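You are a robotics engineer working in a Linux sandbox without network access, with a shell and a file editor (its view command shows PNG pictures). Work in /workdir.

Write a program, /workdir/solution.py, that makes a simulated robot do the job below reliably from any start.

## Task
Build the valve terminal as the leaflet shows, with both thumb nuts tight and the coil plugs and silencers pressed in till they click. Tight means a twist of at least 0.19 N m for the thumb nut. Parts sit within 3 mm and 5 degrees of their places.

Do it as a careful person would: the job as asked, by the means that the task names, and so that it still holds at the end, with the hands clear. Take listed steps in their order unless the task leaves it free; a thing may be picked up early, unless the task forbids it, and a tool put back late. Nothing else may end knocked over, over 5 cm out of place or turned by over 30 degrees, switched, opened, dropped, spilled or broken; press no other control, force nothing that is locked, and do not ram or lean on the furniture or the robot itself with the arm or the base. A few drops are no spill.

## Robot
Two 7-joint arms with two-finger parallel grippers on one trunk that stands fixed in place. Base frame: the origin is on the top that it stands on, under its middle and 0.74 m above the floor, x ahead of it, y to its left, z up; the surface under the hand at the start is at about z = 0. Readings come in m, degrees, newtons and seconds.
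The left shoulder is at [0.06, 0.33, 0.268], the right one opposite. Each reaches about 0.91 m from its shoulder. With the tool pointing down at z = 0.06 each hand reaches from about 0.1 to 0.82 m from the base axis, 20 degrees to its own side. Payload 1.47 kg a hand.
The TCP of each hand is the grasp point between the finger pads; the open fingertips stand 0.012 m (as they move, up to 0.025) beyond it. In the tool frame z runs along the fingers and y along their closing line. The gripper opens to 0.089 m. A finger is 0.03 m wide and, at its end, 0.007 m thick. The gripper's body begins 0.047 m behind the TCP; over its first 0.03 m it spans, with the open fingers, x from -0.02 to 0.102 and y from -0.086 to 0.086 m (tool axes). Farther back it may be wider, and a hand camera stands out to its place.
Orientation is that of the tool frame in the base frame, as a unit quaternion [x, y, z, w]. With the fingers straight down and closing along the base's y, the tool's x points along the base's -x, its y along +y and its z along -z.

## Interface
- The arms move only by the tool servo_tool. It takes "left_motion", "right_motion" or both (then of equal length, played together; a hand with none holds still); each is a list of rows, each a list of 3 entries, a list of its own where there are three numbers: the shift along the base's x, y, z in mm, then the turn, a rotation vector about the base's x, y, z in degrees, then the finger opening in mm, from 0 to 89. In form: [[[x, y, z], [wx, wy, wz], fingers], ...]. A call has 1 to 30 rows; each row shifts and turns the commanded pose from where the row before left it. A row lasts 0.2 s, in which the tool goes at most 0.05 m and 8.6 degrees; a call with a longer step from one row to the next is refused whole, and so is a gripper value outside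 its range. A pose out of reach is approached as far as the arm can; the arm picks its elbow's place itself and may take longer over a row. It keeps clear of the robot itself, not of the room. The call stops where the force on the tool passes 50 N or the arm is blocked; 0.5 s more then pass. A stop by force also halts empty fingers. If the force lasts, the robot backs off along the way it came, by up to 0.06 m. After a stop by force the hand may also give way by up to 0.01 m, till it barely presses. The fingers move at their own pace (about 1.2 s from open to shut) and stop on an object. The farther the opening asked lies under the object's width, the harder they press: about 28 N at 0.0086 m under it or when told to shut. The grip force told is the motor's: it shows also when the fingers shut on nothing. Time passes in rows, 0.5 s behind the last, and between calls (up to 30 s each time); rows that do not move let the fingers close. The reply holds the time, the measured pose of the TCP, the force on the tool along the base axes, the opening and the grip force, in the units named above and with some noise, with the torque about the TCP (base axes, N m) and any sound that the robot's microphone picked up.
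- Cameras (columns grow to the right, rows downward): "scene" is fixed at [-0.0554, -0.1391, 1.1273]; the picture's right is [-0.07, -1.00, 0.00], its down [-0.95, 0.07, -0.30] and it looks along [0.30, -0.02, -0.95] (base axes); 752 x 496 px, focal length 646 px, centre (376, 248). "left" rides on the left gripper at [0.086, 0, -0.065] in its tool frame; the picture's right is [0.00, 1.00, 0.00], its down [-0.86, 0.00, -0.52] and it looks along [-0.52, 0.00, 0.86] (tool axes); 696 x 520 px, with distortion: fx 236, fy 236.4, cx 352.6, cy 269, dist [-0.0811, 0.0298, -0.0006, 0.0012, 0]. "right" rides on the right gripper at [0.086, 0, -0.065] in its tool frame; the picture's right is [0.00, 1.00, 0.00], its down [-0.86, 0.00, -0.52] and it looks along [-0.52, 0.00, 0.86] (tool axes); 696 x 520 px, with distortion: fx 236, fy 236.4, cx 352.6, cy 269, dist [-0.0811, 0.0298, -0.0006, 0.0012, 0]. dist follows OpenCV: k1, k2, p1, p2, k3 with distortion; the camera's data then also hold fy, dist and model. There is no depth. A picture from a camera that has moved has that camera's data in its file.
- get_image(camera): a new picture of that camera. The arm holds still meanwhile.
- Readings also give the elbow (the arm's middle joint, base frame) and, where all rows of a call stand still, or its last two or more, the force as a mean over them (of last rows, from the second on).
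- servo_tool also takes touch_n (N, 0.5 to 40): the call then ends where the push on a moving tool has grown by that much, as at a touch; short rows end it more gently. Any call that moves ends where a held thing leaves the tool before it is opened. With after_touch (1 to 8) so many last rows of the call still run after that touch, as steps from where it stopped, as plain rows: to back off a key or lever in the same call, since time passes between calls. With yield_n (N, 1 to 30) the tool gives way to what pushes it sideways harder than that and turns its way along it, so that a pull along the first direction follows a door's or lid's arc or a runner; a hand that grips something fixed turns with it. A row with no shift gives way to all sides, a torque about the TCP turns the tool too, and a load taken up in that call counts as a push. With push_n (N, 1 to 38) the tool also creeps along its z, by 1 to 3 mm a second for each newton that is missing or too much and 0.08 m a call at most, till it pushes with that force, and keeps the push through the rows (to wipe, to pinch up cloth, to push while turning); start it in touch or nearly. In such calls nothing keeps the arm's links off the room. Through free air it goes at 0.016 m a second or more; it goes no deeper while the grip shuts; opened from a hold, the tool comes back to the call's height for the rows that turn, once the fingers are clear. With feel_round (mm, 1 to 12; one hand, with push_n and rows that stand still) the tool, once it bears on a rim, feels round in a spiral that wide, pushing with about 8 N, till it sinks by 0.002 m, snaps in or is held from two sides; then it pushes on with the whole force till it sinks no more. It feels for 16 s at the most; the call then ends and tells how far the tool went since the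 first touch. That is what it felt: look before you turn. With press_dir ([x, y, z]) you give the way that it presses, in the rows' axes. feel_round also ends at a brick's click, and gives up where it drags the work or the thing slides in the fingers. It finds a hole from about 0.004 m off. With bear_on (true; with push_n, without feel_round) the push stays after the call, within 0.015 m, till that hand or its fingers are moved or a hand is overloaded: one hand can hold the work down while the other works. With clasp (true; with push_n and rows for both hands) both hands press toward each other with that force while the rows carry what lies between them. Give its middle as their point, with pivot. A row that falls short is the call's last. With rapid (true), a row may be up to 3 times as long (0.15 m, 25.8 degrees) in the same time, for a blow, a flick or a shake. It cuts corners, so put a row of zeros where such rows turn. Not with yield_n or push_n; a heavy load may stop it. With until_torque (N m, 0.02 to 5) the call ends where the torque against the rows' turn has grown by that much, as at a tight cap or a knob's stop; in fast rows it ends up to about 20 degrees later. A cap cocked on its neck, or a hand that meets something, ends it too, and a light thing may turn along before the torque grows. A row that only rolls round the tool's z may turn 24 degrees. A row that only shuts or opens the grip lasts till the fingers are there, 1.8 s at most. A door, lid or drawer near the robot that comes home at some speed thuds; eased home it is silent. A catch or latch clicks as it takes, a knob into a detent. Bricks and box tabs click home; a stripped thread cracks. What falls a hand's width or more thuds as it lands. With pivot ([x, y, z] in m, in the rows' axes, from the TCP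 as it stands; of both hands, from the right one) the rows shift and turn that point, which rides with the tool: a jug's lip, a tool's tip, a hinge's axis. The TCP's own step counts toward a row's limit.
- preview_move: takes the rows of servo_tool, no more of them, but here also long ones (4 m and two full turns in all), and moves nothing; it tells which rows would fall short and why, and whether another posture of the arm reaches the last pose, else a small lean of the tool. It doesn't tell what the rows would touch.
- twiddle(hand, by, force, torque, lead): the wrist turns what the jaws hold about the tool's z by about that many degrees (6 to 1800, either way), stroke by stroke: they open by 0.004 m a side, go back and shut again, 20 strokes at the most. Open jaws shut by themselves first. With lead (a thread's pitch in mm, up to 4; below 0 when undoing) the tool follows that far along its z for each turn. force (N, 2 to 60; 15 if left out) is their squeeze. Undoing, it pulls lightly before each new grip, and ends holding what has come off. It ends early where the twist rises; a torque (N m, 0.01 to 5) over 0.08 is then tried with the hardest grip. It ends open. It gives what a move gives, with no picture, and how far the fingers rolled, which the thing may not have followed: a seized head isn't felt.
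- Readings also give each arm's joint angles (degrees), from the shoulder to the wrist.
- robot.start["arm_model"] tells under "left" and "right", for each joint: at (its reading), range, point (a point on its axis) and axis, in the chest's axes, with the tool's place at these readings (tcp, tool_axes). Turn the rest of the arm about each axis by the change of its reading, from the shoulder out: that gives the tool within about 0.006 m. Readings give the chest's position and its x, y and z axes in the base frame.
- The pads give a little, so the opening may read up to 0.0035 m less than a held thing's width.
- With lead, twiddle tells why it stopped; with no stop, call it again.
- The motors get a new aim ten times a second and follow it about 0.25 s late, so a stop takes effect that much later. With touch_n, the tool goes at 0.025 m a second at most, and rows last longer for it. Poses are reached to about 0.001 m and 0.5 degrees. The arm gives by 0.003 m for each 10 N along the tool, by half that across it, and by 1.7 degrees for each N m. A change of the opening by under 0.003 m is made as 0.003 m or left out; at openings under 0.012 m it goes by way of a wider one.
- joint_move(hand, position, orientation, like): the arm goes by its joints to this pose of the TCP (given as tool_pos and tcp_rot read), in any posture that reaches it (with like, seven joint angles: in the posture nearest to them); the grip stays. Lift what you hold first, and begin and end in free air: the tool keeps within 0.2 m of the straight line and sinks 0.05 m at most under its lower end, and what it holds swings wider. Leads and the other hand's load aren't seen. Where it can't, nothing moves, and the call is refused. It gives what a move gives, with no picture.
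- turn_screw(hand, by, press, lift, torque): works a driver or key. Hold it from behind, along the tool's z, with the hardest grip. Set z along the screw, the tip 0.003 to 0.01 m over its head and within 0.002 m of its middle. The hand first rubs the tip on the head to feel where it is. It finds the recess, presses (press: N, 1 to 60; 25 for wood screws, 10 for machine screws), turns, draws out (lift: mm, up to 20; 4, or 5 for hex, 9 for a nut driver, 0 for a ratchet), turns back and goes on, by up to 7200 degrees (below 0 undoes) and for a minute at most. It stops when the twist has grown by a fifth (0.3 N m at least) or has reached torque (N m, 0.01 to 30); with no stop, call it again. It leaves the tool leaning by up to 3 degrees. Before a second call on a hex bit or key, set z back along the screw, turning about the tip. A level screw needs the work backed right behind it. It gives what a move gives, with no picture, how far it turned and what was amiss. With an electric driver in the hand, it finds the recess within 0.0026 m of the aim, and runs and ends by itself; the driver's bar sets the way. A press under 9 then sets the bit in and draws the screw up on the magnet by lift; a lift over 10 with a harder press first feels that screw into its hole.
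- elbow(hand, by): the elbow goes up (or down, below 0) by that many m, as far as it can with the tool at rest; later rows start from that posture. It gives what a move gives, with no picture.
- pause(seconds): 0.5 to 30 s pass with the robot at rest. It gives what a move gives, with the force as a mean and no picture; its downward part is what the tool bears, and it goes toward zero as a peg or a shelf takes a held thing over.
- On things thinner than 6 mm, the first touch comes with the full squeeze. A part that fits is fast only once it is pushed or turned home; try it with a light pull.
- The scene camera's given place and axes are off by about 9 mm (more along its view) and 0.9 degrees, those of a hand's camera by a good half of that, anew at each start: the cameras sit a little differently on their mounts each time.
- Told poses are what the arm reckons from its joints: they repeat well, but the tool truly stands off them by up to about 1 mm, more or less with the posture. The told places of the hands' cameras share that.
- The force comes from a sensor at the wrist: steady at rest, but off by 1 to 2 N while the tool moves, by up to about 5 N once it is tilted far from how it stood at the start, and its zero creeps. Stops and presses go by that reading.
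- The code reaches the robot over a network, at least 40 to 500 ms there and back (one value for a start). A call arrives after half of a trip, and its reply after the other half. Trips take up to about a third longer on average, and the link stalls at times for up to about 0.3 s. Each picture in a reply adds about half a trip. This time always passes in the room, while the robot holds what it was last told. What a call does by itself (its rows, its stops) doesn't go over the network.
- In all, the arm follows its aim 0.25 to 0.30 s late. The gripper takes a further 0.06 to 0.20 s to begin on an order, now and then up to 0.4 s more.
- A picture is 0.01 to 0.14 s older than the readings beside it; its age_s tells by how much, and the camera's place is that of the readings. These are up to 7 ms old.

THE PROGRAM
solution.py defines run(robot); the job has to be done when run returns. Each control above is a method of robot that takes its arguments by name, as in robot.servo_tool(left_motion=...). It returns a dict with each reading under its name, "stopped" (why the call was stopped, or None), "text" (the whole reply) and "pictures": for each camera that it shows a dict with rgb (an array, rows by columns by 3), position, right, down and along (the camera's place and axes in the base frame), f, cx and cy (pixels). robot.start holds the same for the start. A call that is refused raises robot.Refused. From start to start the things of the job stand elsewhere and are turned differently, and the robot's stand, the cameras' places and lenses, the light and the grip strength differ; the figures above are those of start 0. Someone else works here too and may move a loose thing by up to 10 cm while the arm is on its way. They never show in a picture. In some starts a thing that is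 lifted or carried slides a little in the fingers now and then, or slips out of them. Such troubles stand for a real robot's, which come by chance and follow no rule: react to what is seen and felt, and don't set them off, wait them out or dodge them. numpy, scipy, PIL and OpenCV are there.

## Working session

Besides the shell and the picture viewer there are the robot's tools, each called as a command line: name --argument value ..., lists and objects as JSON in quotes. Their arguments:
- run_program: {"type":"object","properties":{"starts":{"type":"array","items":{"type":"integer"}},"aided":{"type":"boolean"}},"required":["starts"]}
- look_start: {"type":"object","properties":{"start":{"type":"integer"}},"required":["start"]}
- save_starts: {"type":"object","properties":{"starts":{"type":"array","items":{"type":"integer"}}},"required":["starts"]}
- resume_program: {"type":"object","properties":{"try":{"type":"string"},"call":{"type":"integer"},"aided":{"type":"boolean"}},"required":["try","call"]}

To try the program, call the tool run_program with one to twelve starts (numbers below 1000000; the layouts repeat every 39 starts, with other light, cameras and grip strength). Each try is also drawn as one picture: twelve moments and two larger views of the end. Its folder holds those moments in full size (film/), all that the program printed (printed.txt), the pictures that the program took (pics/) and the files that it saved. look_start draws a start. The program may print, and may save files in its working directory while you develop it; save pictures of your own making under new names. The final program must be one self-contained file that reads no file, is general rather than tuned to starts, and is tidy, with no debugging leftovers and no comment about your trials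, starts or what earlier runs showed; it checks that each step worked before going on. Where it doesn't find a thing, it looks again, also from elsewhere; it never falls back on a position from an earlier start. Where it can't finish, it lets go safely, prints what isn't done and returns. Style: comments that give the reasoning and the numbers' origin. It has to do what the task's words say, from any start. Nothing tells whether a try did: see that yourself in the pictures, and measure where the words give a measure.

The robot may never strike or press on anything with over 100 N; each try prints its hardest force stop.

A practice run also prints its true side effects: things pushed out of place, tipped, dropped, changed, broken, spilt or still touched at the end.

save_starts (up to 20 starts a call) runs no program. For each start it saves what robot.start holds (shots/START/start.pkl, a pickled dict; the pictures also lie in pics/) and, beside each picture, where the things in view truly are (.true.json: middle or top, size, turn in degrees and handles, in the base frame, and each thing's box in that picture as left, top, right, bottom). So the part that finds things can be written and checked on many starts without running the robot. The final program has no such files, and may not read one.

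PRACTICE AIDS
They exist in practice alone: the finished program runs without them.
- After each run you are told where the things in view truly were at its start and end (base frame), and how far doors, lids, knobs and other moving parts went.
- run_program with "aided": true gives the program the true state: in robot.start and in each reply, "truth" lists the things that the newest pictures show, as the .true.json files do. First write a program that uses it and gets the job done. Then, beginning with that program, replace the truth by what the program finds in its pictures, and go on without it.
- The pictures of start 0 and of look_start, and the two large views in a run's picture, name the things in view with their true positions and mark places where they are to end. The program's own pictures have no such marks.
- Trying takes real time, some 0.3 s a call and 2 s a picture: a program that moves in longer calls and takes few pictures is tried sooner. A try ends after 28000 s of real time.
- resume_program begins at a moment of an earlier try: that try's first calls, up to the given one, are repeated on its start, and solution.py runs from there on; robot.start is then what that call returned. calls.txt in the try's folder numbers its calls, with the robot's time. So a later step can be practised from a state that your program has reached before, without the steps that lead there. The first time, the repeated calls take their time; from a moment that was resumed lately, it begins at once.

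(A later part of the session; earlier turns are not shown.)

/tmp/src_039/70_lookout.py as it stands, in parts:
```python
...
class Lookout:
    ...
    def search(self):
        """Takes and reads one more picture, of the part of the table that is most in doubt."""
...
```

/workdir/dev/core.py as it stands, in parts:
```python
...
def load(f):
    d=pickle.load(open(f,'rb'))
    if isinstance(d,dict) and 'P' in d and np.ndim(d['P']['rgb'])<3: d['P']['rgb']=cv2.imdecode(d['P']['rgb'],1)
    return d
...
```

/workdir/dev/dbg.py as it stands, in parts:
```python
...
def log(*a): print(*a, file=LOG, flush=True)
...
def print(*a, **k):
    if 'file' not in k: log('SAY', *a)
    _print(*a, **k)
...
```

```bash
cd /workdir; ls runs/039_start400 | grep -v pkl; cat > dev/t108.py <<'EOF'
import glob,re
for f in sorted(glob.glob('/workdir/runs/03[2589]_start*/log.txt')):
    L=open(f).read().split('\n'); on=False; out=[]
    for l in L:
        if l.startswith('SEAT') and 'thumb' in l: on=True; out.append('|'+l.split()[1][0].upper())
        if l.startswith('DONE retight'): break
        if not on: continue
        if l.startswith('   locate'): out.append(l.split()[1])
        if ' twidd ' in l:
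            by=float(re.search(r"'by': (?:np.float64\()?(-?[\d.]+)",l).group(1)); r=re.search(r"'fingers rolled': (-?[\d.]+)",l)
            out.append('[%s%.0f>%s%s]'%('T' if 'torque\'' in l else '',by,r and '%.0f'%float(r.group(1)),'!' if ('too hard' in l or 'rose' in l) else ''))
    print(f.split('/')[3][2:].replace('_start','_'),' '.join(out))
EOF
python dev/t108.py
```

```text
calls.txt
film
film.png
log.txt
pics
printed.txt
solution.py
2_161 |L 5.2 [1440>1150] 2.3 [719>719] 0.3 0.3 |R 6.6 [1440>1000] 2.6 [840>840] 1.0 [241>241] -0.3 -0.6 [T720>204!] [T720>1!] [T720>212!] [T720>1!] [T720>1!]
2_170 |L 5.6 [1440>1110] 2.7 [870>870] 1.4 [412>412] -0.4 -0.6 |R 6.3 [1440>1100] 3.1 [994>669] 1.6 [484>484] 0.6 0.3 [T720>1!] [T720>21!] [T720>1!]
2_20 |L 5.5 [1440>1110] 3.3 [1066>900] 0.8 0.6 |R 6.8 [1440>1020] 3.4 [1132>910] 0.9 [228>228] 0.6 0.7 [T720>240!] [T720>1!] [T720>142!] [T720>1!] [T720>10!]
2_200 |L 5.0 [1440>1150] 2.5 [806>806] 1.3 [374>374] 0.3 0.5 |R 6.8 [1440>1010] 2.3 [727>727] 1.0 [262>228!] 1.3 [T720>109!] [T720>163!] [T720>21!] [T720>59!] [T720>478!]
2_21 |L 6.0 [1440>1090] 3.4 [1103>900] 0.8 0.9 |R 6.1 [1440>1200] 2.9 [927>890] 0.6 0.5 [T720>172!] [T720>1!] [T720>156!] [T720>1!] [T720>1!]
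2_22 |L 5.2 [1440>1090] 3.0 [983>890] 1.3 [352>352] 0.4 0.6 |R 6.7 [1440>1070] 3.0 [968>890] 0.5 0.8 [T720>173!] [T720>1!] [T720>21!] [T720>1!]
2_23 |L 5.7 [1440>1090] 3.3 [1086>890] 1.4 [396>396] 0.2 -0.3 |R 6.4 [1440>1040] 2.8 [901>793!] 0.9 [T720>173!] [T720>1!] [T720>120!] [T720>53!] [T720>22!]
2_24 |L 5.7 [1440>1150] 2.9 [924>900] 0.7 0.7 |R 6.8 [1440>1000] 3.6 [1203>900] 1.2 [310>310] -0.1 -0.0 [T720>103!] [T720>1!] [T720>281!] [T720>1!] [T720>1!]
2_25 
2_26 |L 5.4 [1440>1110] 3.0 [974>900] 0.6 0.6 |R 6.7 [1440>1020] 2.7 [870>870] 0.6 0.5 [T720>377!] [T720>1!] [T720>142!] [T720>1!] [T720>17!]
2_27 
2_28 |L 5.6 [1440>1100] 3.0 [980>900] 0.9 [221>221] 0.1 -0.1 |R 6.4 [1440>1020] 3.2 [1038>900] 1.0 [256>229!] 0.8 [T720>40!] [T720>1!] [T720>16!]
5_29 |L 6.4 [1440>1030] 2.5 [786>786] 1.3 [360>360] 0.2 0.2 |R 6.0 [1440>1180] 2.1 [662>662] 0.4 0.9 [T720>360!] [T720>1!] [T720>35!] [T720>1!]
5_30 |L 5.4 [1440>1150] 2.5 [776>776] 1.6 [468>468] -0.6 -0.8
5_300 |L 6.1 [1440>1030] 3.2 [1029>900] 0.6 0.7 |R 5.8 [1440>1030] 2.6 [810>810] 1.0 [249>249] 0.2 0.1 [T720>208!] [T720>1!] [T720>166!] [T720>1!] [T720>1!]
5_31 |L 5.0 [1440>1090] 3.5 [1135>900] 1.0 [238>238] -0.0 -0.0 |R 6.6 [1440>990] 2.9 [942>900] 0.9 0.9 [T720>230!] [T720>17!] [T720>10!] [T720>1!]
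5_32 |L 5.6 [1440>1020] 3.5 [1139>900] 1.0 [263>263] 0.6 0.7 |R 5.3 [1440>1020] 2.8 [889>889] 0.7 0.7 [T720>260!] [T720>1!] [T720>17!] [T720>2!]
5_33 |L 6.7 [1440>1050] 3.3 [1090>900] 0.9 0.9 |R 5.7 [1440>1030] 3.5 [1142>940] 1.0 [261>261] 0.1 0.2 [T720>133!] [T720>1!] [T720>152!] [T720>1!] [T720>21!]
5_34 |L 5.2 [1440>1110] 3.5 [1153>900] 1.0 [243>243] 0.3 0.2 |R 6.0 [1440>1040] 3.5 [1139>890] 1.0 [242>242] 0.1 -0.1 [T720>27!] [T720>2!] [T720>17!]
5_35 |L 6.1 [1440>1020] 3.0 [959>890] 0.6 0.4 |R 6.1 [1440>1050] 3.0 [967>910] 0.9 0.9 [T720>303!] [T720>2!] [T720>123!] [T720>27!] [T720>17!]
5_36 |L 6.7 [1440>910] 3.7 [1226>900] 1.1 [278>278] 1.0 [249>249] -0.4 0.4 |R 6.7 [1440>990] 2.5 [789>788] 1.7 [502>136!] 0.5 [T720>332!] [T720>1!] [T720>661!] [T720>444!] [T720>1!]
5_37 |L 5.8 [1440>1090] 3.0 [987>900] 0.9 0.5 |R 6.5 [1440>1020] 3.5 [1156>890] 1.1 [304>304] 0.1 0.1 [T720>163!] [T720>1!] [T720>373!] [T720>152!] [T720>74!] [T720>171!]
5_38 |L 5.2 [1440>1110] 2.8 [904>900] 0.4 0.3 |R 6.5 [1440>1020] 2.8 [912>910] 0.5 0.6 [T720>369!] [T720>1!] [T720>142!] [T720>1!] [T720>17!]
5_64 |L 5.5 [1440>1090] 3.5 [1153>900] 1.1 [305>305] 0.1 0.2 |R 6.4 [1440>1020] 2.5 [791>791] 0.6 0.9 [T720>226!] [T720>17!] [T720>1!] [T720>1!]
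8_390 |L 6.7 [1440>1070] 2.3 [704>704] 0.7 0.7 |R 6.5 [1440>1000] 2.8 [917>900] 0.3 0.1 [T720>410!] [T720>1!] [T720>311!] [T720>17!] [T720>1!]
8_391 |L 5.7 [1440>1110] 2.8 [890>890] 0.7 0.7 |R 6.7 [1440>1020] 3.1 [1003>910] 0.7 0.5 [T720>331!] [T720>1!] [T720>143!] [T720>1!] [T720>2!]
8_392 |L 5.5 [1440>1110] 3.0 [965>900] -0.4 0.5 |R 6.0 [1440>1020] 3.1 [998>910] 0.6 0.8 [T720>379!] [T720>1!] [T720>142!] [T720>1!] [T720>161!] [T720>30!]
8_393 |L 5.9 [1440>1110] 2.1 [663>663] 1.2 [318>318] 0.6 0.9 |R 6.5 [1440>920] 3.4 [1121>900] 0.8 0.8 [T720>445!] [T720>1!] [T720>473!] [T720>1!] [T720>30!]
8_394 |L 6.4 [1440>1040] 2.9 [924>900] 0.4 0.2 |R 6.4 [1440>1020] 3.1 [1018>910] 0.6 0.6 [T720>336!] [T720>1!] [T720>150!] [T720>1!] [T720>21!]
8_395 |L 5.7 [1440>1150] 2.6 [841>841] 0.4 0.4 |R 5.9 [1440>1180] 2.6 [824>824] 0.5 0.3 [T720>246!] [T720>1!] [T720>125!] [T720>1!] [T720>17!]
8_396 |L 5.4 [1440>1100] 2.7 [873>873] 0.9 0.9 |R 6.6 [1440>1030] 3.1 [1024>900] 0.7 0.7 [T720>336!] [T720>1!] [T720>202!] [T720>1!] [T720>247!] [T720>451!]
8_397 |L 5.7 [1440>1100] 3.6 [1195>900] 1.0 [266>266] 0.7 1.0 |R 6.8 [1440>1020] 3.3 [1064>900] 1.0 [265>197!] 0.5 [T720>31!] [T720>17!] [T720>17!]
8_415 |L 5.5 [1440>1090] 3.4 [1111>900] 1.0 [237>237] 0.0 -0.0 |R 6.4 [1440>1020] 2.8 [890>890] 0.9 [229>229] -0.2 0.5 [T720>122!] [T720>29!] [T720>1!] [T720>59!] [T720>1!]
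8_417 |L 6.9 [1440>1030] 2.9 [926>900] 0.4 0.3 |R 6.6 [1440>1030] 2.8 [910>900] 0.7 0.5 [T720>336!] [T720>1!] [T720>234!] [T720>1!] [T720>21!]
8_420 |L 5.5 [1440>1150] 2.3 [729>729] 1.6 [470>470] -0.5 -0.4 |R 6.2 [1440>1190] 2.4 [743>743] 1.1 [278>169!] 0.4 [T720>2!] [T720>214!] [T720>22!] [T720>2!]
8_424 |L 5.7 [1440>1110] 3.4 [1101>900] 0.9 0.6 |R 6.1 [1440>1040] 3.5 [1140>890] 0.9 0.8 [T720>363!] [T720>1!] [T720>153!] [T720>1!] [T720>14!]
9_398 
9_399 |L 7.1 [1440>1110] 3.4 [1106>900] 1.6 [476>457!] -0.6 |R 6.5 [1440>1100] 3.3 [1075>761] 2.2 [682>8!] 2.2 2.5 [785>8!] 2.4 [T720>1!] [T720>1!] [T720>1!]
9_400 |L 5.8 [1440>1100] 4.4 [1440>900] 1.6 [482>440!] -1.1 |R 5.9 [1440>1020] 2.8 [906>205!] 2.4 2.9 [945>840] 2.1 [653>221!] 2.9 3.3 [1070>79!] 2.3 [T720>10!] [T720>21!] [T720>16!]
9_401 |L 6.4 [1440>1040] 3.4 [1112>900] 0.8 0.6 |R 6.1 [1440>1100] 2.8 [897>897] 0.3 0.4 [T720>277!] [T720>1!] [T720>212!] [T720>1!] [T720>1!]
9_402 |L 5.7 [1440>1090] 3.1 [997>900] 0.6 0.7 |R 5.9 [1440>1020] 3.8 [1261>890] 1.3 [345>318!] 0.2 [T720>36!] [T720>192!] [T720>1!] [T720>1!]
9_403 |L 5.6 [1440>1110] 3.4 [1130>900] 0.9 [219>220] -0.2 -0.2 |R 6.2 [1440>1100] 3.5 [1145>940] 0.9 [233>233] 0.6 0.9 [T720>1!] [T720>11!] [T720>1!]
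9_404 |L 5.9 [1440>1110] 3.6 [1175>900] 1.0 [270>270] -0.8 -0.4 |R 6.5 [1440>1020] 2.5 [793>793] 1.4 [409>330!] 0.3 [T720>1!] [T720>1!] [T720>11!]
9_405 |L 5.3 [1440>1050] 4.2 [1408>900] 1.8 [552>552] -0.6 -0.5 |R 6.9 [1440>1020] 3.1 [1013>230!] 3.5 3.2 [1062>840] 2.2 [692>82!] 2.6 3.0 [961>81!] 2.1 [T720>16!] [T720>1!] [T720>17!]
9_406 |L 5.6 [1440>1080] 2.6 [824>824] 1.1 [293>293] 0.1 -0.2 |R 6.7 [1440>1070] 3.6 [1205>900] 1.4 [389>238!] -0.0 [T720>10!] [T720>12!] [T720>17!]
9_407 |L 7.2 [1440>1040] 3.1 [1008>900] 0.1 0.4 |R 6.5 [1440>920] 3.4 [1124>900] 0.9 1.2 [T720>500!] [T720>1!] [T720>212!] [T720>494] [T720>35!] [T720>58!] [T720>0!]
9_454 |L 5.2 [1440>1090] 3.1 [1019>900] 0.7 0.3 |R 5.4 [1440>1020] 3.7 [1214>890] 1.3 [372>371] -0.4 -0.2 [T720>2!] [T720>156!] [T720>1!] [T720>1!]
9_463 |L 5.7 [1440>1110] 3.5 [1150>900] 1.0 [266>266] -0.5 -0.4 |R 6.2 [1440>1030] 3.2 [1055>900] 0.7 0.6 [T720>143!] [T720>17!] [T720>21!] [T720>21!]
```

```bash
cd /workdir; ls dev/x_* dev/*res* 2>/dev/null; grep -vE "^  #" runs/039_start398/log.txt | cut -c1-230 | sed -n 8,110p
```

```text
dev/stress.py
dev/x_probe.py
dev/x_probe2.py
dev/x_sil.py
dev/x_stuck.py
BEGUN M [ 299.95 -129.83] -90.1 8 tent [ 554.86 -137.19] [array([ 0.13,  4.13, -2.53, -0.  ,  0.68,  0.06]), array([ 2.72, -2.3 ,  3.17,  0.05,  0.25, -0.  ])]
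SEARCH
   obs 15 things 5.3s  +blank(299,312,15|126,0 s0.9 t2.8)
PICK silencer [396. -82.   8.] left STAGE to [420. -31.  10.] cost 12 2 1 real 171
   obs 15 things 3.8s  +blue (404,146,30|-102,0 s0.8 t2.4) +coil (395,-155,9|1,90 s1.3 t2.8) +silen(396,-82,8|115,93 s1.3 t2.3)
   low 0.59 [-0.12 -0.25 -0.01] truth []
   hold vs plan [-0.17  0.    0.1   0.   -0.05  0.  ]
   measure 0.56 [-0.01  0.24  0.36 -0.    0.    0.  ] truth []
   obs 15 things 1.8s  +white(383,31,30|-117,0 s1.5 t2.7) +silen(406,-52,8|-48,93 s1.3 t2.3)
AGAIN making room 113s
DONE making room 113s
PICK white valve [383.  31.  30.] right fits cost 0 2 2 real 231
   obs 15 things 3.3s  +white(382,32,30|-117,0 s1.1 t2.7) +blue (403,146,30|-101,0 s1.2 t2.4)
   low 0.75 [0.   0.53 0.13] truth []
   hold vs plan [ 0.57  0.   -0.23  0.   -0.25  0.  ]
SAY fitting the white valve in station 1: the hand did not get through (stopped in row 4 (right hand): the held thing left the tool)
   obs 15 things 5.6s  +white(395,27,30|-101,0 s0.4 t1.9?) +blue (403,146,30|-101,0 s1.2 t2.4) +coil (394,-156,9|0,90 s0.8 t2.5) +silen(405,-51,8|-45,93 s1.0 t2.5)
AGAIN fitting the white valve in station 1 146s
   obs 15 things 1.1s  +white(396,24,27|-103,90 s1.1 t2.6?)
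   obs 15 things 0.1s  
   obs 15 things 0.7s  +coil (394,-156,9|1,90 s1.0 t2.7)
STUDY white valve [396.  24.  27.] 4 views -> (array([395.6,  24.2,  26.8]), 'up', array([ 0., -1., -0.]), 'yaw -103') 3s truth []
INSPECTED white valve [395.23  26.61  29.6 ]
AGAIN fitting the white valve in station 1 160s
PICK white valve [396.  24.  27.] right STAGE to [395.  90.  27.] cost 13 0 2 real 304
   low 0.86 [ 0.31 -0.76  0.09] truth []
   low 0.79 [0.79 0.06 0.54] truth []
   hold vs plan [ 0.43  0.   -0.63  0.    0.05  0.  ]
   measure 0.59 [0.   1.32 0.31 0.   0.   0.  ] truth []
   obs 15 things 1.2s  +white(365,91,27|90,90 s1.5 t2.8)
AGAIN fitting the white valve in station 1 195s
   obs 15 things 1.1s  +white(200,173,30|128,0 s1.1 t2.7)
INSPECTED white valve [199.66 175.15  29.6 ]
AGAIN fitting the white valve in station 1 202s
PICK white valve [200. 173.  30.] right fits cost 0 4 1 real 365
   obs 15 things 1.4s  +white(201,173,30|128,0 s1.3 t2.7)
   low 0.77 [ 0.58 -0.09  0.46] truth []
   hold vs plan [ 0.59  0.   -0.3   0.    0.05  0.  ]
   measure 0.66 [ 0.01  1.06  0.69 -0.01  0.    0.  ] truth []
   manifold [-1.1   0.41  0.33 -0.13  0.01  0.03]
   measure 0.63 [ 0.    0.2   0.04 -0.01  0.    0.01] truth []
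   manifold [-1.09  0.43  0.22 -0.11  0.01  0.01]
SEAT white valve in station 1 True from [ 0.31 -0.13  9.19  0.13 -0.07 -0.14] to [ 0.61  0.37  0.99  0.13 -0.19 -0.14]
   manifold [-0.98  0.41  0.3  -0.05  0.01  0.01]
   locate 0.2 b 0.97 []
DONE fitting the white valve in station 1 238s
PICK blue valve [403. 146.  30.] right fits cost 0 1 20 real 413
   obs 15 things 1.7s  +blue (403,146,30|-102,0 s1.3 t2.2)
   low 0.85 [-0.24  0.2   0.44] truth []
   hold vs plan [ 0.41  0.   -0.63  0.   -0.17  0.  ]
   measure 0.36 [-0.01  0.39 -0.49  0.   -0.   -0.  ] truth []
   manifold [-0.78  0.36  0.25 -0.05  0.03 -0.04]
SAY fitting the blue valve in station 2: the hand did not get through (stopped in row 1 (right hand): the force on the tool changed by as much as was asked)
   measure 0.41 [ 0.    1.16  4.61  0.    0.   -0.  ] truth []
   obs 15 things 3.3s -blue (421,212,46|-90,0 s0.0 t0.0) +blank(298,313,15|-54,0 s1.2 t2.8) +blue (415,211,30|-89,0 s1.5 t2.2?)
   obs 15 things 0.2s  
AGAIN fitting the blue valve in station 2 274s
   obs 15 things 0.6s  
   obs 15 things 0.3s  
   obs 15 things 0.2s  
STUDY blue valve [415. 211.  30.] 4 views -> (array([415.3, 210.3,  29.6]), 'up', array([ 0., -0.,  1.]), 'yaw -89') 13s truth []
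INSPECTED blue valve [415.12 210.58  29.6 ]
AGAIN fitting the blue valve in station 2 287s
PICK blue valve [415. 210.  30.] right fits cost 0 2 23 real 496
   low 0.95 [-0.18 -0.25  0.05] truth []
   low 0.90 [-0.73  0.56  0.3 ] truth []
   hold vs plan [ 1.15  0.    0.26  0.   -0.16  0.  ]
   measure 0.63 [-0.    1.02 -0.22  0.02 -0.   -0.02] truth []
   manifold [-0.7   0.4   0.47 -0.1   0.    0.  ]
SAY fitting the blue valve in station 2: the hand did not get through (stopped in row 1 (right hand): the force on the tool changed by as much as was asked)
   measure 0.68 [-0.01  0.03 -0.06 -0.01 -0.    0.01] truth []
   obs 15 things 2.7s  +blue (420,231,30|-90,0 s1.5 t2.2)
   obs 15 things 0.5s  
AGAIN fitting the blue valve in station 2 338s
PICK blue valve [420. 231.  30.] right fits cost 0 0 21 real 564
   obs 15 things 1.4s  +blue (420,231,30|-90,0 s1.3 t2.3)
   low 0.91 [-0.38  0.11  0.34] truth []
   hold vs plan [ 0.45  0.   -0.33  0.   -0.17  0.  ]
   measure 0.65 [ 0.    1.06 -0.03  0.   -0.   -0.01] truth []
   manifold [-0.7   0.36  0.36 -0.08  0.01 -0.04]
SAY fitting the blue valve in station 2: the hand did not get through (stopped in row 1 (right hand): the force on the tool changed by as much as was asked)
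   measure 0.65 [ 0.   -0.13 -0.12 -0.02 -0.    0.02] truth []
   obs 15 things 1.7s  +blue (420,211,30|-90,0 s1.5 t2.2)
   obs 15 things 0.2s  
AGAIN fitting the blue valve in station 2 378s
PICK blue valve [420. 211.  30.] right fits cost 0 0 21 real 627
   obs 15 things 2.4s  +blue (420,211,30|-90,0 s1.3 t2.3)
   low 0.90 [-0.62 -0.06  0.42] truth []
   hold vs plan [ 0.51  0.   -0.66  0.    0.05  0.  ]
   measure 0.58 [-0.    0.99  0.01  0.01  0.   -0.01] truth []
   manifold [-0.59  0.51  0.37 -0.1   0.02  0.01]
SAY fitting the blue valve in station 2: the hand did not get through (stopped in row 2 (right hand): the force on the tool changed by as much as was asked)
   measure 0.64 [-0.01  0.03 -0.07 -0.01 -0.    0.01] truth []
   obs 15 things 2.9s  +blue (421,231,30|-90,0 s1.4 t2.3)
   obs 15 things 0.2s  
AGAIN fitting the blue valve in station 2 420s
PICK blue valve [421. 231.  30.] right fits cost 0 0 21 real 688
   obs 15 things 3.4s  +blue (421,232,30|-90,0 s1.3 t2.3)
   low 0.91 [-0.69 -0.08  0.4 ] truth []
   hold vs plan [0.81 0.   0.35 0.   0.05 0.  ]
   measure 0.61 [-0.    1.   -0.31  0.03 -0.   -0.03] truth []
   manifold [-0.82  0.17  0.4  -0.1   0.01 -0.02]
SAY fitting the blue valve in station 2: the hand did not get through (stopped in row 1 (right hand): the force on the tool changed by as much as was asked)
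```

View /workdir/runs/039_start398/film.png

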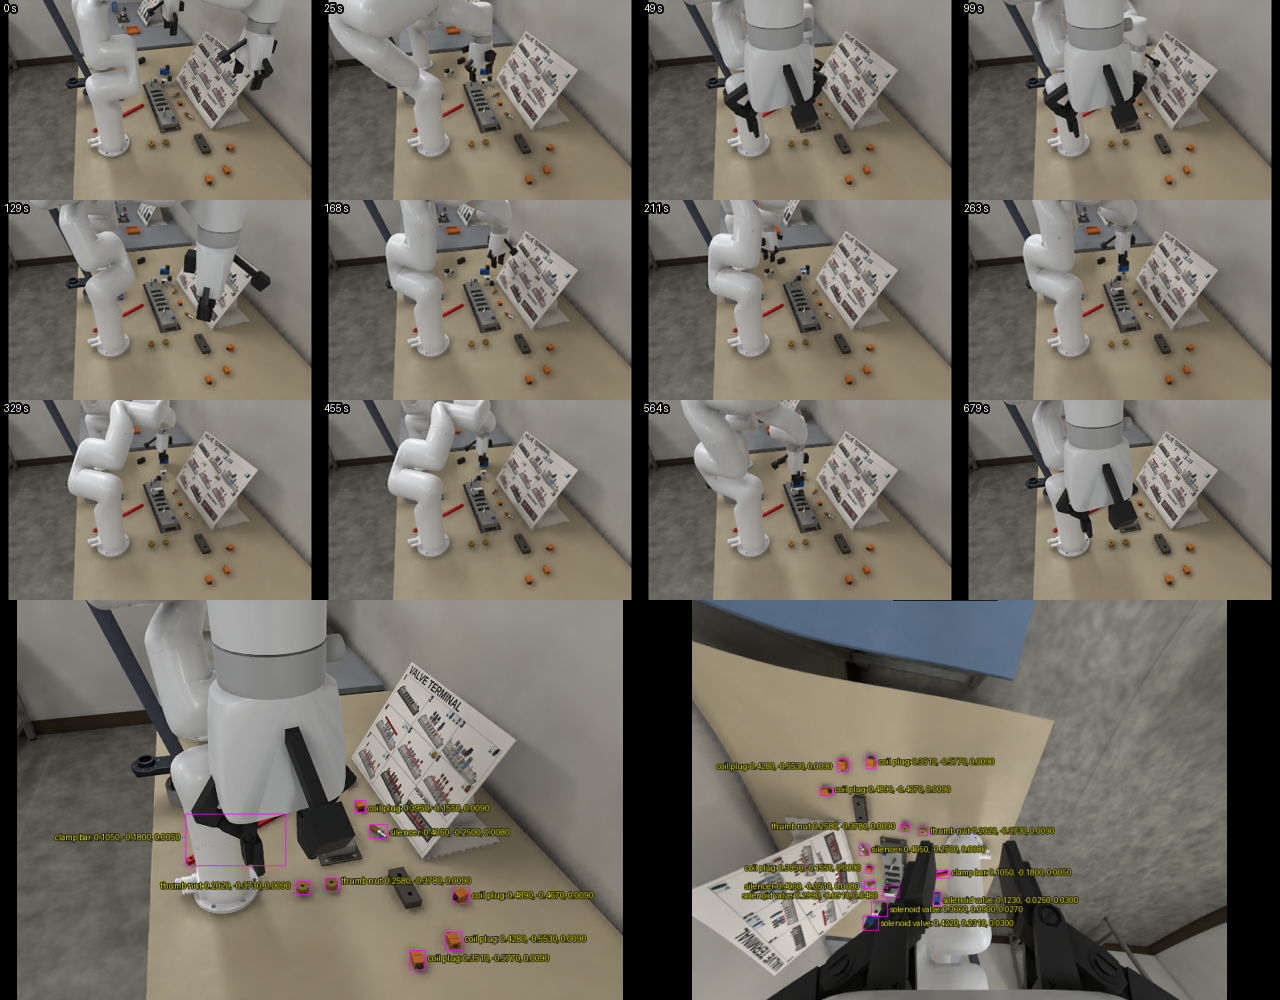

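```bash
cd /workdir; f=runs/039_start398/log.txt; n=$(grep -n "^SEAT white" $f | head -1 | cut -d: -f1); sed -n "$((n-3)),$((n+50))p" $f | sed -e 's/ T \[[^]]*\]//' | cut -c1-260
```

```text
   manifold [-1.09  0.43  0.22 -0.11  0.01  0.01]
  #127 232s servo r {'touch_n': 8} [288.9 -58.7  81. ] F [-0.4  0.2 -0.8] w 22.0 q [  49   -6    1  152    0   35 -130] dR    
  #128 233s servo r {'touch_n': 5} [289.2 -58.2  72.8] F [-0.4  0.1  0.4] w 22.0 q [  49   -5    1  152    0   33 -130] dR [ 0.1 -0.2 -0.1] stopped in row 6 (right hand): the force on the tool changed by as muc  
SEAT white valve in station 1 True from [ 0.31 -0.13  9.19  0.13 -0.07 -0.14] to [ 0.61  0.37  0.99  0.13 -0.19 -0.14]
  #129 235s servo r  [289.1 -58.5  72.7] F [ 0.1  0.1 -0.2] w 28.5 q [  49   -5    1  152    0   33 -130] dR [ 0.1 -0.2 -0.1]   
  #130 236s servo r {'touch_n': 15} [288.5 -59.   97.5] F [ 0.1  0.2 -0.1] w 28.5 q [  49   -9    1  151    0   38 -130] dR [ 0.1 -0.2 -0.1]   
  #131 238s servo r {'touch_n': 10} [288.4 -58.9 122.6] F [-0.4  0.1 -0.4] w 28.5 q [  49  -13    1  149    0   43 -130] dR [ 0.1 -0.2 -0.1]   
  #132 PIC 028_r by locate
   manifold [-0.98  0.41  0.3  -0.05  0.01  0.01]
   locate 0.2 b 0.97 []
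DONE fitting the white valve in station 1 238s
PICK blue valve [403. 146.  30.] right fits cost 0 1 20 real 413
  #133 240s servo r  [288.3 -59.  122.4] F [-0.5  0.1 -0.4] w 42.5 q [  49  -13    1  149    0   43 -130] dR    
  #134 242s joint r  [348.8  48.  136.1] F [-0.7  0.  -0.3] w 42.5 q [  50    8    3  124   -1   49 -121] dR    dq 2.8
  #135 243s joint r  [392.2 148.3 115.6] F [-0.3  0.  -0.6] w 42.5 q [  54   28    1   98    0   54 -113] dR    dq 1.1
  #136 PIC 029_r by look_again
   obs 15 things 1.7s  +blue (403,146,30|-102,0 s1.3 t2.2)
  #137 245s servo r  [392.2 148.1 116.3] F [-0.2 -0.6 -0.2] w 42.5 q [  54   28    1   98    0   54 -113] dR    
  #138 247s servo r {'touch_n': 8} [392.  148.2  65.9] F [-0.6  0.1  0. ] w 42.5 q [  54   32    2  100   -1   48 -112] dR    
  #139 249s servo r {'touch_n': 8} [392.3 148.5  40.9] F [-0.4 -0.1 -0.1] w 42.5 q [  54   35    2  100   -1   44 -112] dR    
  #140 PIC 030_r by pick
   low 0.85 [-0.24  0.2   0.44] truth []
  #141 251s servo r  [392.3 148.5  41. ] F [-0.2 -0.1  0.1] w 22.0 q [  54   35    2  100   -1   44 -112] dR    
   hold vs plan [ 0.41  0.   -0.63  0.   -0.17  0.  ]
  #142 252s servo r  [391.8 148.1  66. ] F [-0.5 -0.2  1.1] w 22.0 q [  53   32    2  100   -1   47 -112] dR    
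  #143 254s servo r  [391.9 148.8 116.1] F [-0.8 -0.3 -1.4] w 22.0 q [  53   28    3   98   -2   54 -112] dR    
  #144 256s joint r  [355.   40.2 153.7] F [-0.3  0.2 -1.1] w 22.0 q [  48    4    4  126   -1   47 -123] dR    dq 1.9
  #145 257s joint r  [299.7 -69.6 151.7] F [ 3.1  1.  12.3] w 22.0 q [  46  -21    2  154    0   41 -134] dR    dq 0.9
  #146 258s joint r  [288.8 -93.9 120.6] F [-0.2 -0.7 -0.8] w 22.0 q [  45  -18    1  154    0   43 -134] dR    dq 0.7
  #147 PIC 031_r by aim
   measure 0.36 [-0.01  0.39 -0.49  0.   -0.   -0.  ] truth []
   manifold [-0.78  0.36  0.25 -0.05  0.03 -0.04]
  #148 260s servo r {'touch_n': 8} [289.7 -92.9 119.8] F [-1.1 -0.1  0.6] w 22.0 q [  45  -17    1  154    0   43 -134] dR  stopped in row 1 (right hand): the force on the tool changed by as muc  
SAY fitting the blue valve in station 2: the hand did not get through (stopped in row 1 (right hand): the force on the tool changed by as much as was asked)
  #149 262s joint r  [291.6 -90.9 138.2] F [-1.   0.  -1.2] w 22.0 q [  45  -18    0  150    0   49 -136] dR    dq 0.3
  #150 263s joint r  [350.4  13.  161.4] F [-0.8  0.2 -1.4] w 22.0 q [  47    2    3  126    0   53 -131] dR    dq 2.7
  #151 264s joint r  [391.6 116.6 153.3] F [ 0.1  0.1 -1.1] w 22.0 q [  54   21   -1  102    0   57 -128] dR    dq 1.1
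  #152 266s joint r  [409.3 210.  116.6] F [-0.2  0.1 -1.9] w 22.0 q [  56   40    1   78   -1   62 -122] dR    dq 1.0
  #153 PIC 032_r by set_down
   measure 0.41 [ 0.    1.16  4.61  0.    0.   -0.  ] truth []
  #154 269s servo r {'touch_n': 8} [409.2 209.3  69.6] F [-0.4 -0.1 -1. ] w 22.0 q [  56   43    2   81   -1   56 -122] dR    
  #155 270s servo r {'touch_n': 5} [410.  210.   60.6] F [-0.5  0.1  0. ] w 22.0 q [  56   44    2   81   -2   55 -122] dR  stopped in row 4 (right hand): the force on the tool changed by as muc  
  #156 271s servo r  [410.  210.1  60.6] F [-0.9  0.1  0.1] w 42.5 q [  56   44    2   81   -2   55 -122] dR    
  #157 273s servo r {'touch_n': 15} [409.9 209.7  85.9] F [-0.7  0.2 -0.2] w 42.5 q [  56   42    2   80   -2   58 -122] dR    
  #158 274s servo r {'touch_n': 10} [409.7 209.2 100.1] F [-0.6  0.3  0. ] w 42.5 q [  56   41    2   80   -2   59 -122] dR    
  #159 PIC 033_r by set_down
   obs 15 things 3.3s -blue (421,212,46|-90,0 s0.0 t0.0) +blank(298,313,15|-54,0 s1.2 t2.8) +blue (415,211,30|-89,0 s1.5 t2.2?)
  #160 PIC 034_r by recover
   obs 15 things 0.2s  
AGAIN fitting the blue valve in station 2 274s
  #161 279s servo r  [409.7 209.3 100.1] F [-0.7  0.2 -0.1] w 88.7 q [  56   41    2   80   -2   59 -122] dR    
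  #162 280s joint r  [432.  209.8 163.1] F [-0.7  0.  -0.4] w 88.7 q [  54   41    3   70   -2   69 -124] dR    dq 2.8
  #163 PIC 035_r by visit
   obs 15 things 0.6s  
```

```bash
cd /workdir/dev; python - <<'EOF'
from core import *
ims=[]
for n in ('028_r','030_r','031_r','032_r'):
    d=load(f'/workdir/runs/039_start398/{n}.pkl'); im=d['P']['rgb'][:,:,::-1] if True else 0
    ims.append(cv2.resize(np.ascontiguousarray(im[130:450,180:520]),None,fx=2,fy=2))
cv2.imwrite('/workdir/v/a.png',np.vstack([np.hstack(ims[:2]),np.hstack(ims[2:])]))
EOF
grep -n "#14[3-7] " /workdir/runs/039_start398/log.txt | cut -c1-400; sed -n 143,147p /workdir/runs/039_start398/calls.txt | cut -c1-300
```

```text
200:  #143 254s servo r  [391.9 148.8 116.1] F [-0.8 -0.3 -1.4] w 22.0 T [ 0.03 -0.1   0.  ] q [  53   28    3   98   -2   54 -112] dR    
201:  #144 256s joint r  [355.   40.2 153.7] F [-0.3  0.2 -1.1] w 22.0 T [-0.04 -0.04  0.  ] q [  48    4    4  126   -1   47 -123] dR    dq 1.9
202:  #145 257s joint r  [299.7 -69.6 151.7] F [ 3.1  1.  12.3] w 22.0 T [-0.07 -0.32  0.  ] q [  46  -21    2  154    0   41 -134] dR    dq 0.9
203:  #146 258s joint r  [288.8 -93.9 120.6] F [-0.2 -0.7 -0.8] w 22.0 T [ 0.03 -0.03  0.01] q [  45  -18    1  154    0   43 -134] dR    dq 0.7
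204:  #147 PIC 031_r by aim
143 253.8 s servo_tool
144 256.0 s joint_move
145 257.4 s joint_move
146 258.2 s joint_move
147 258.2 s get_image
```

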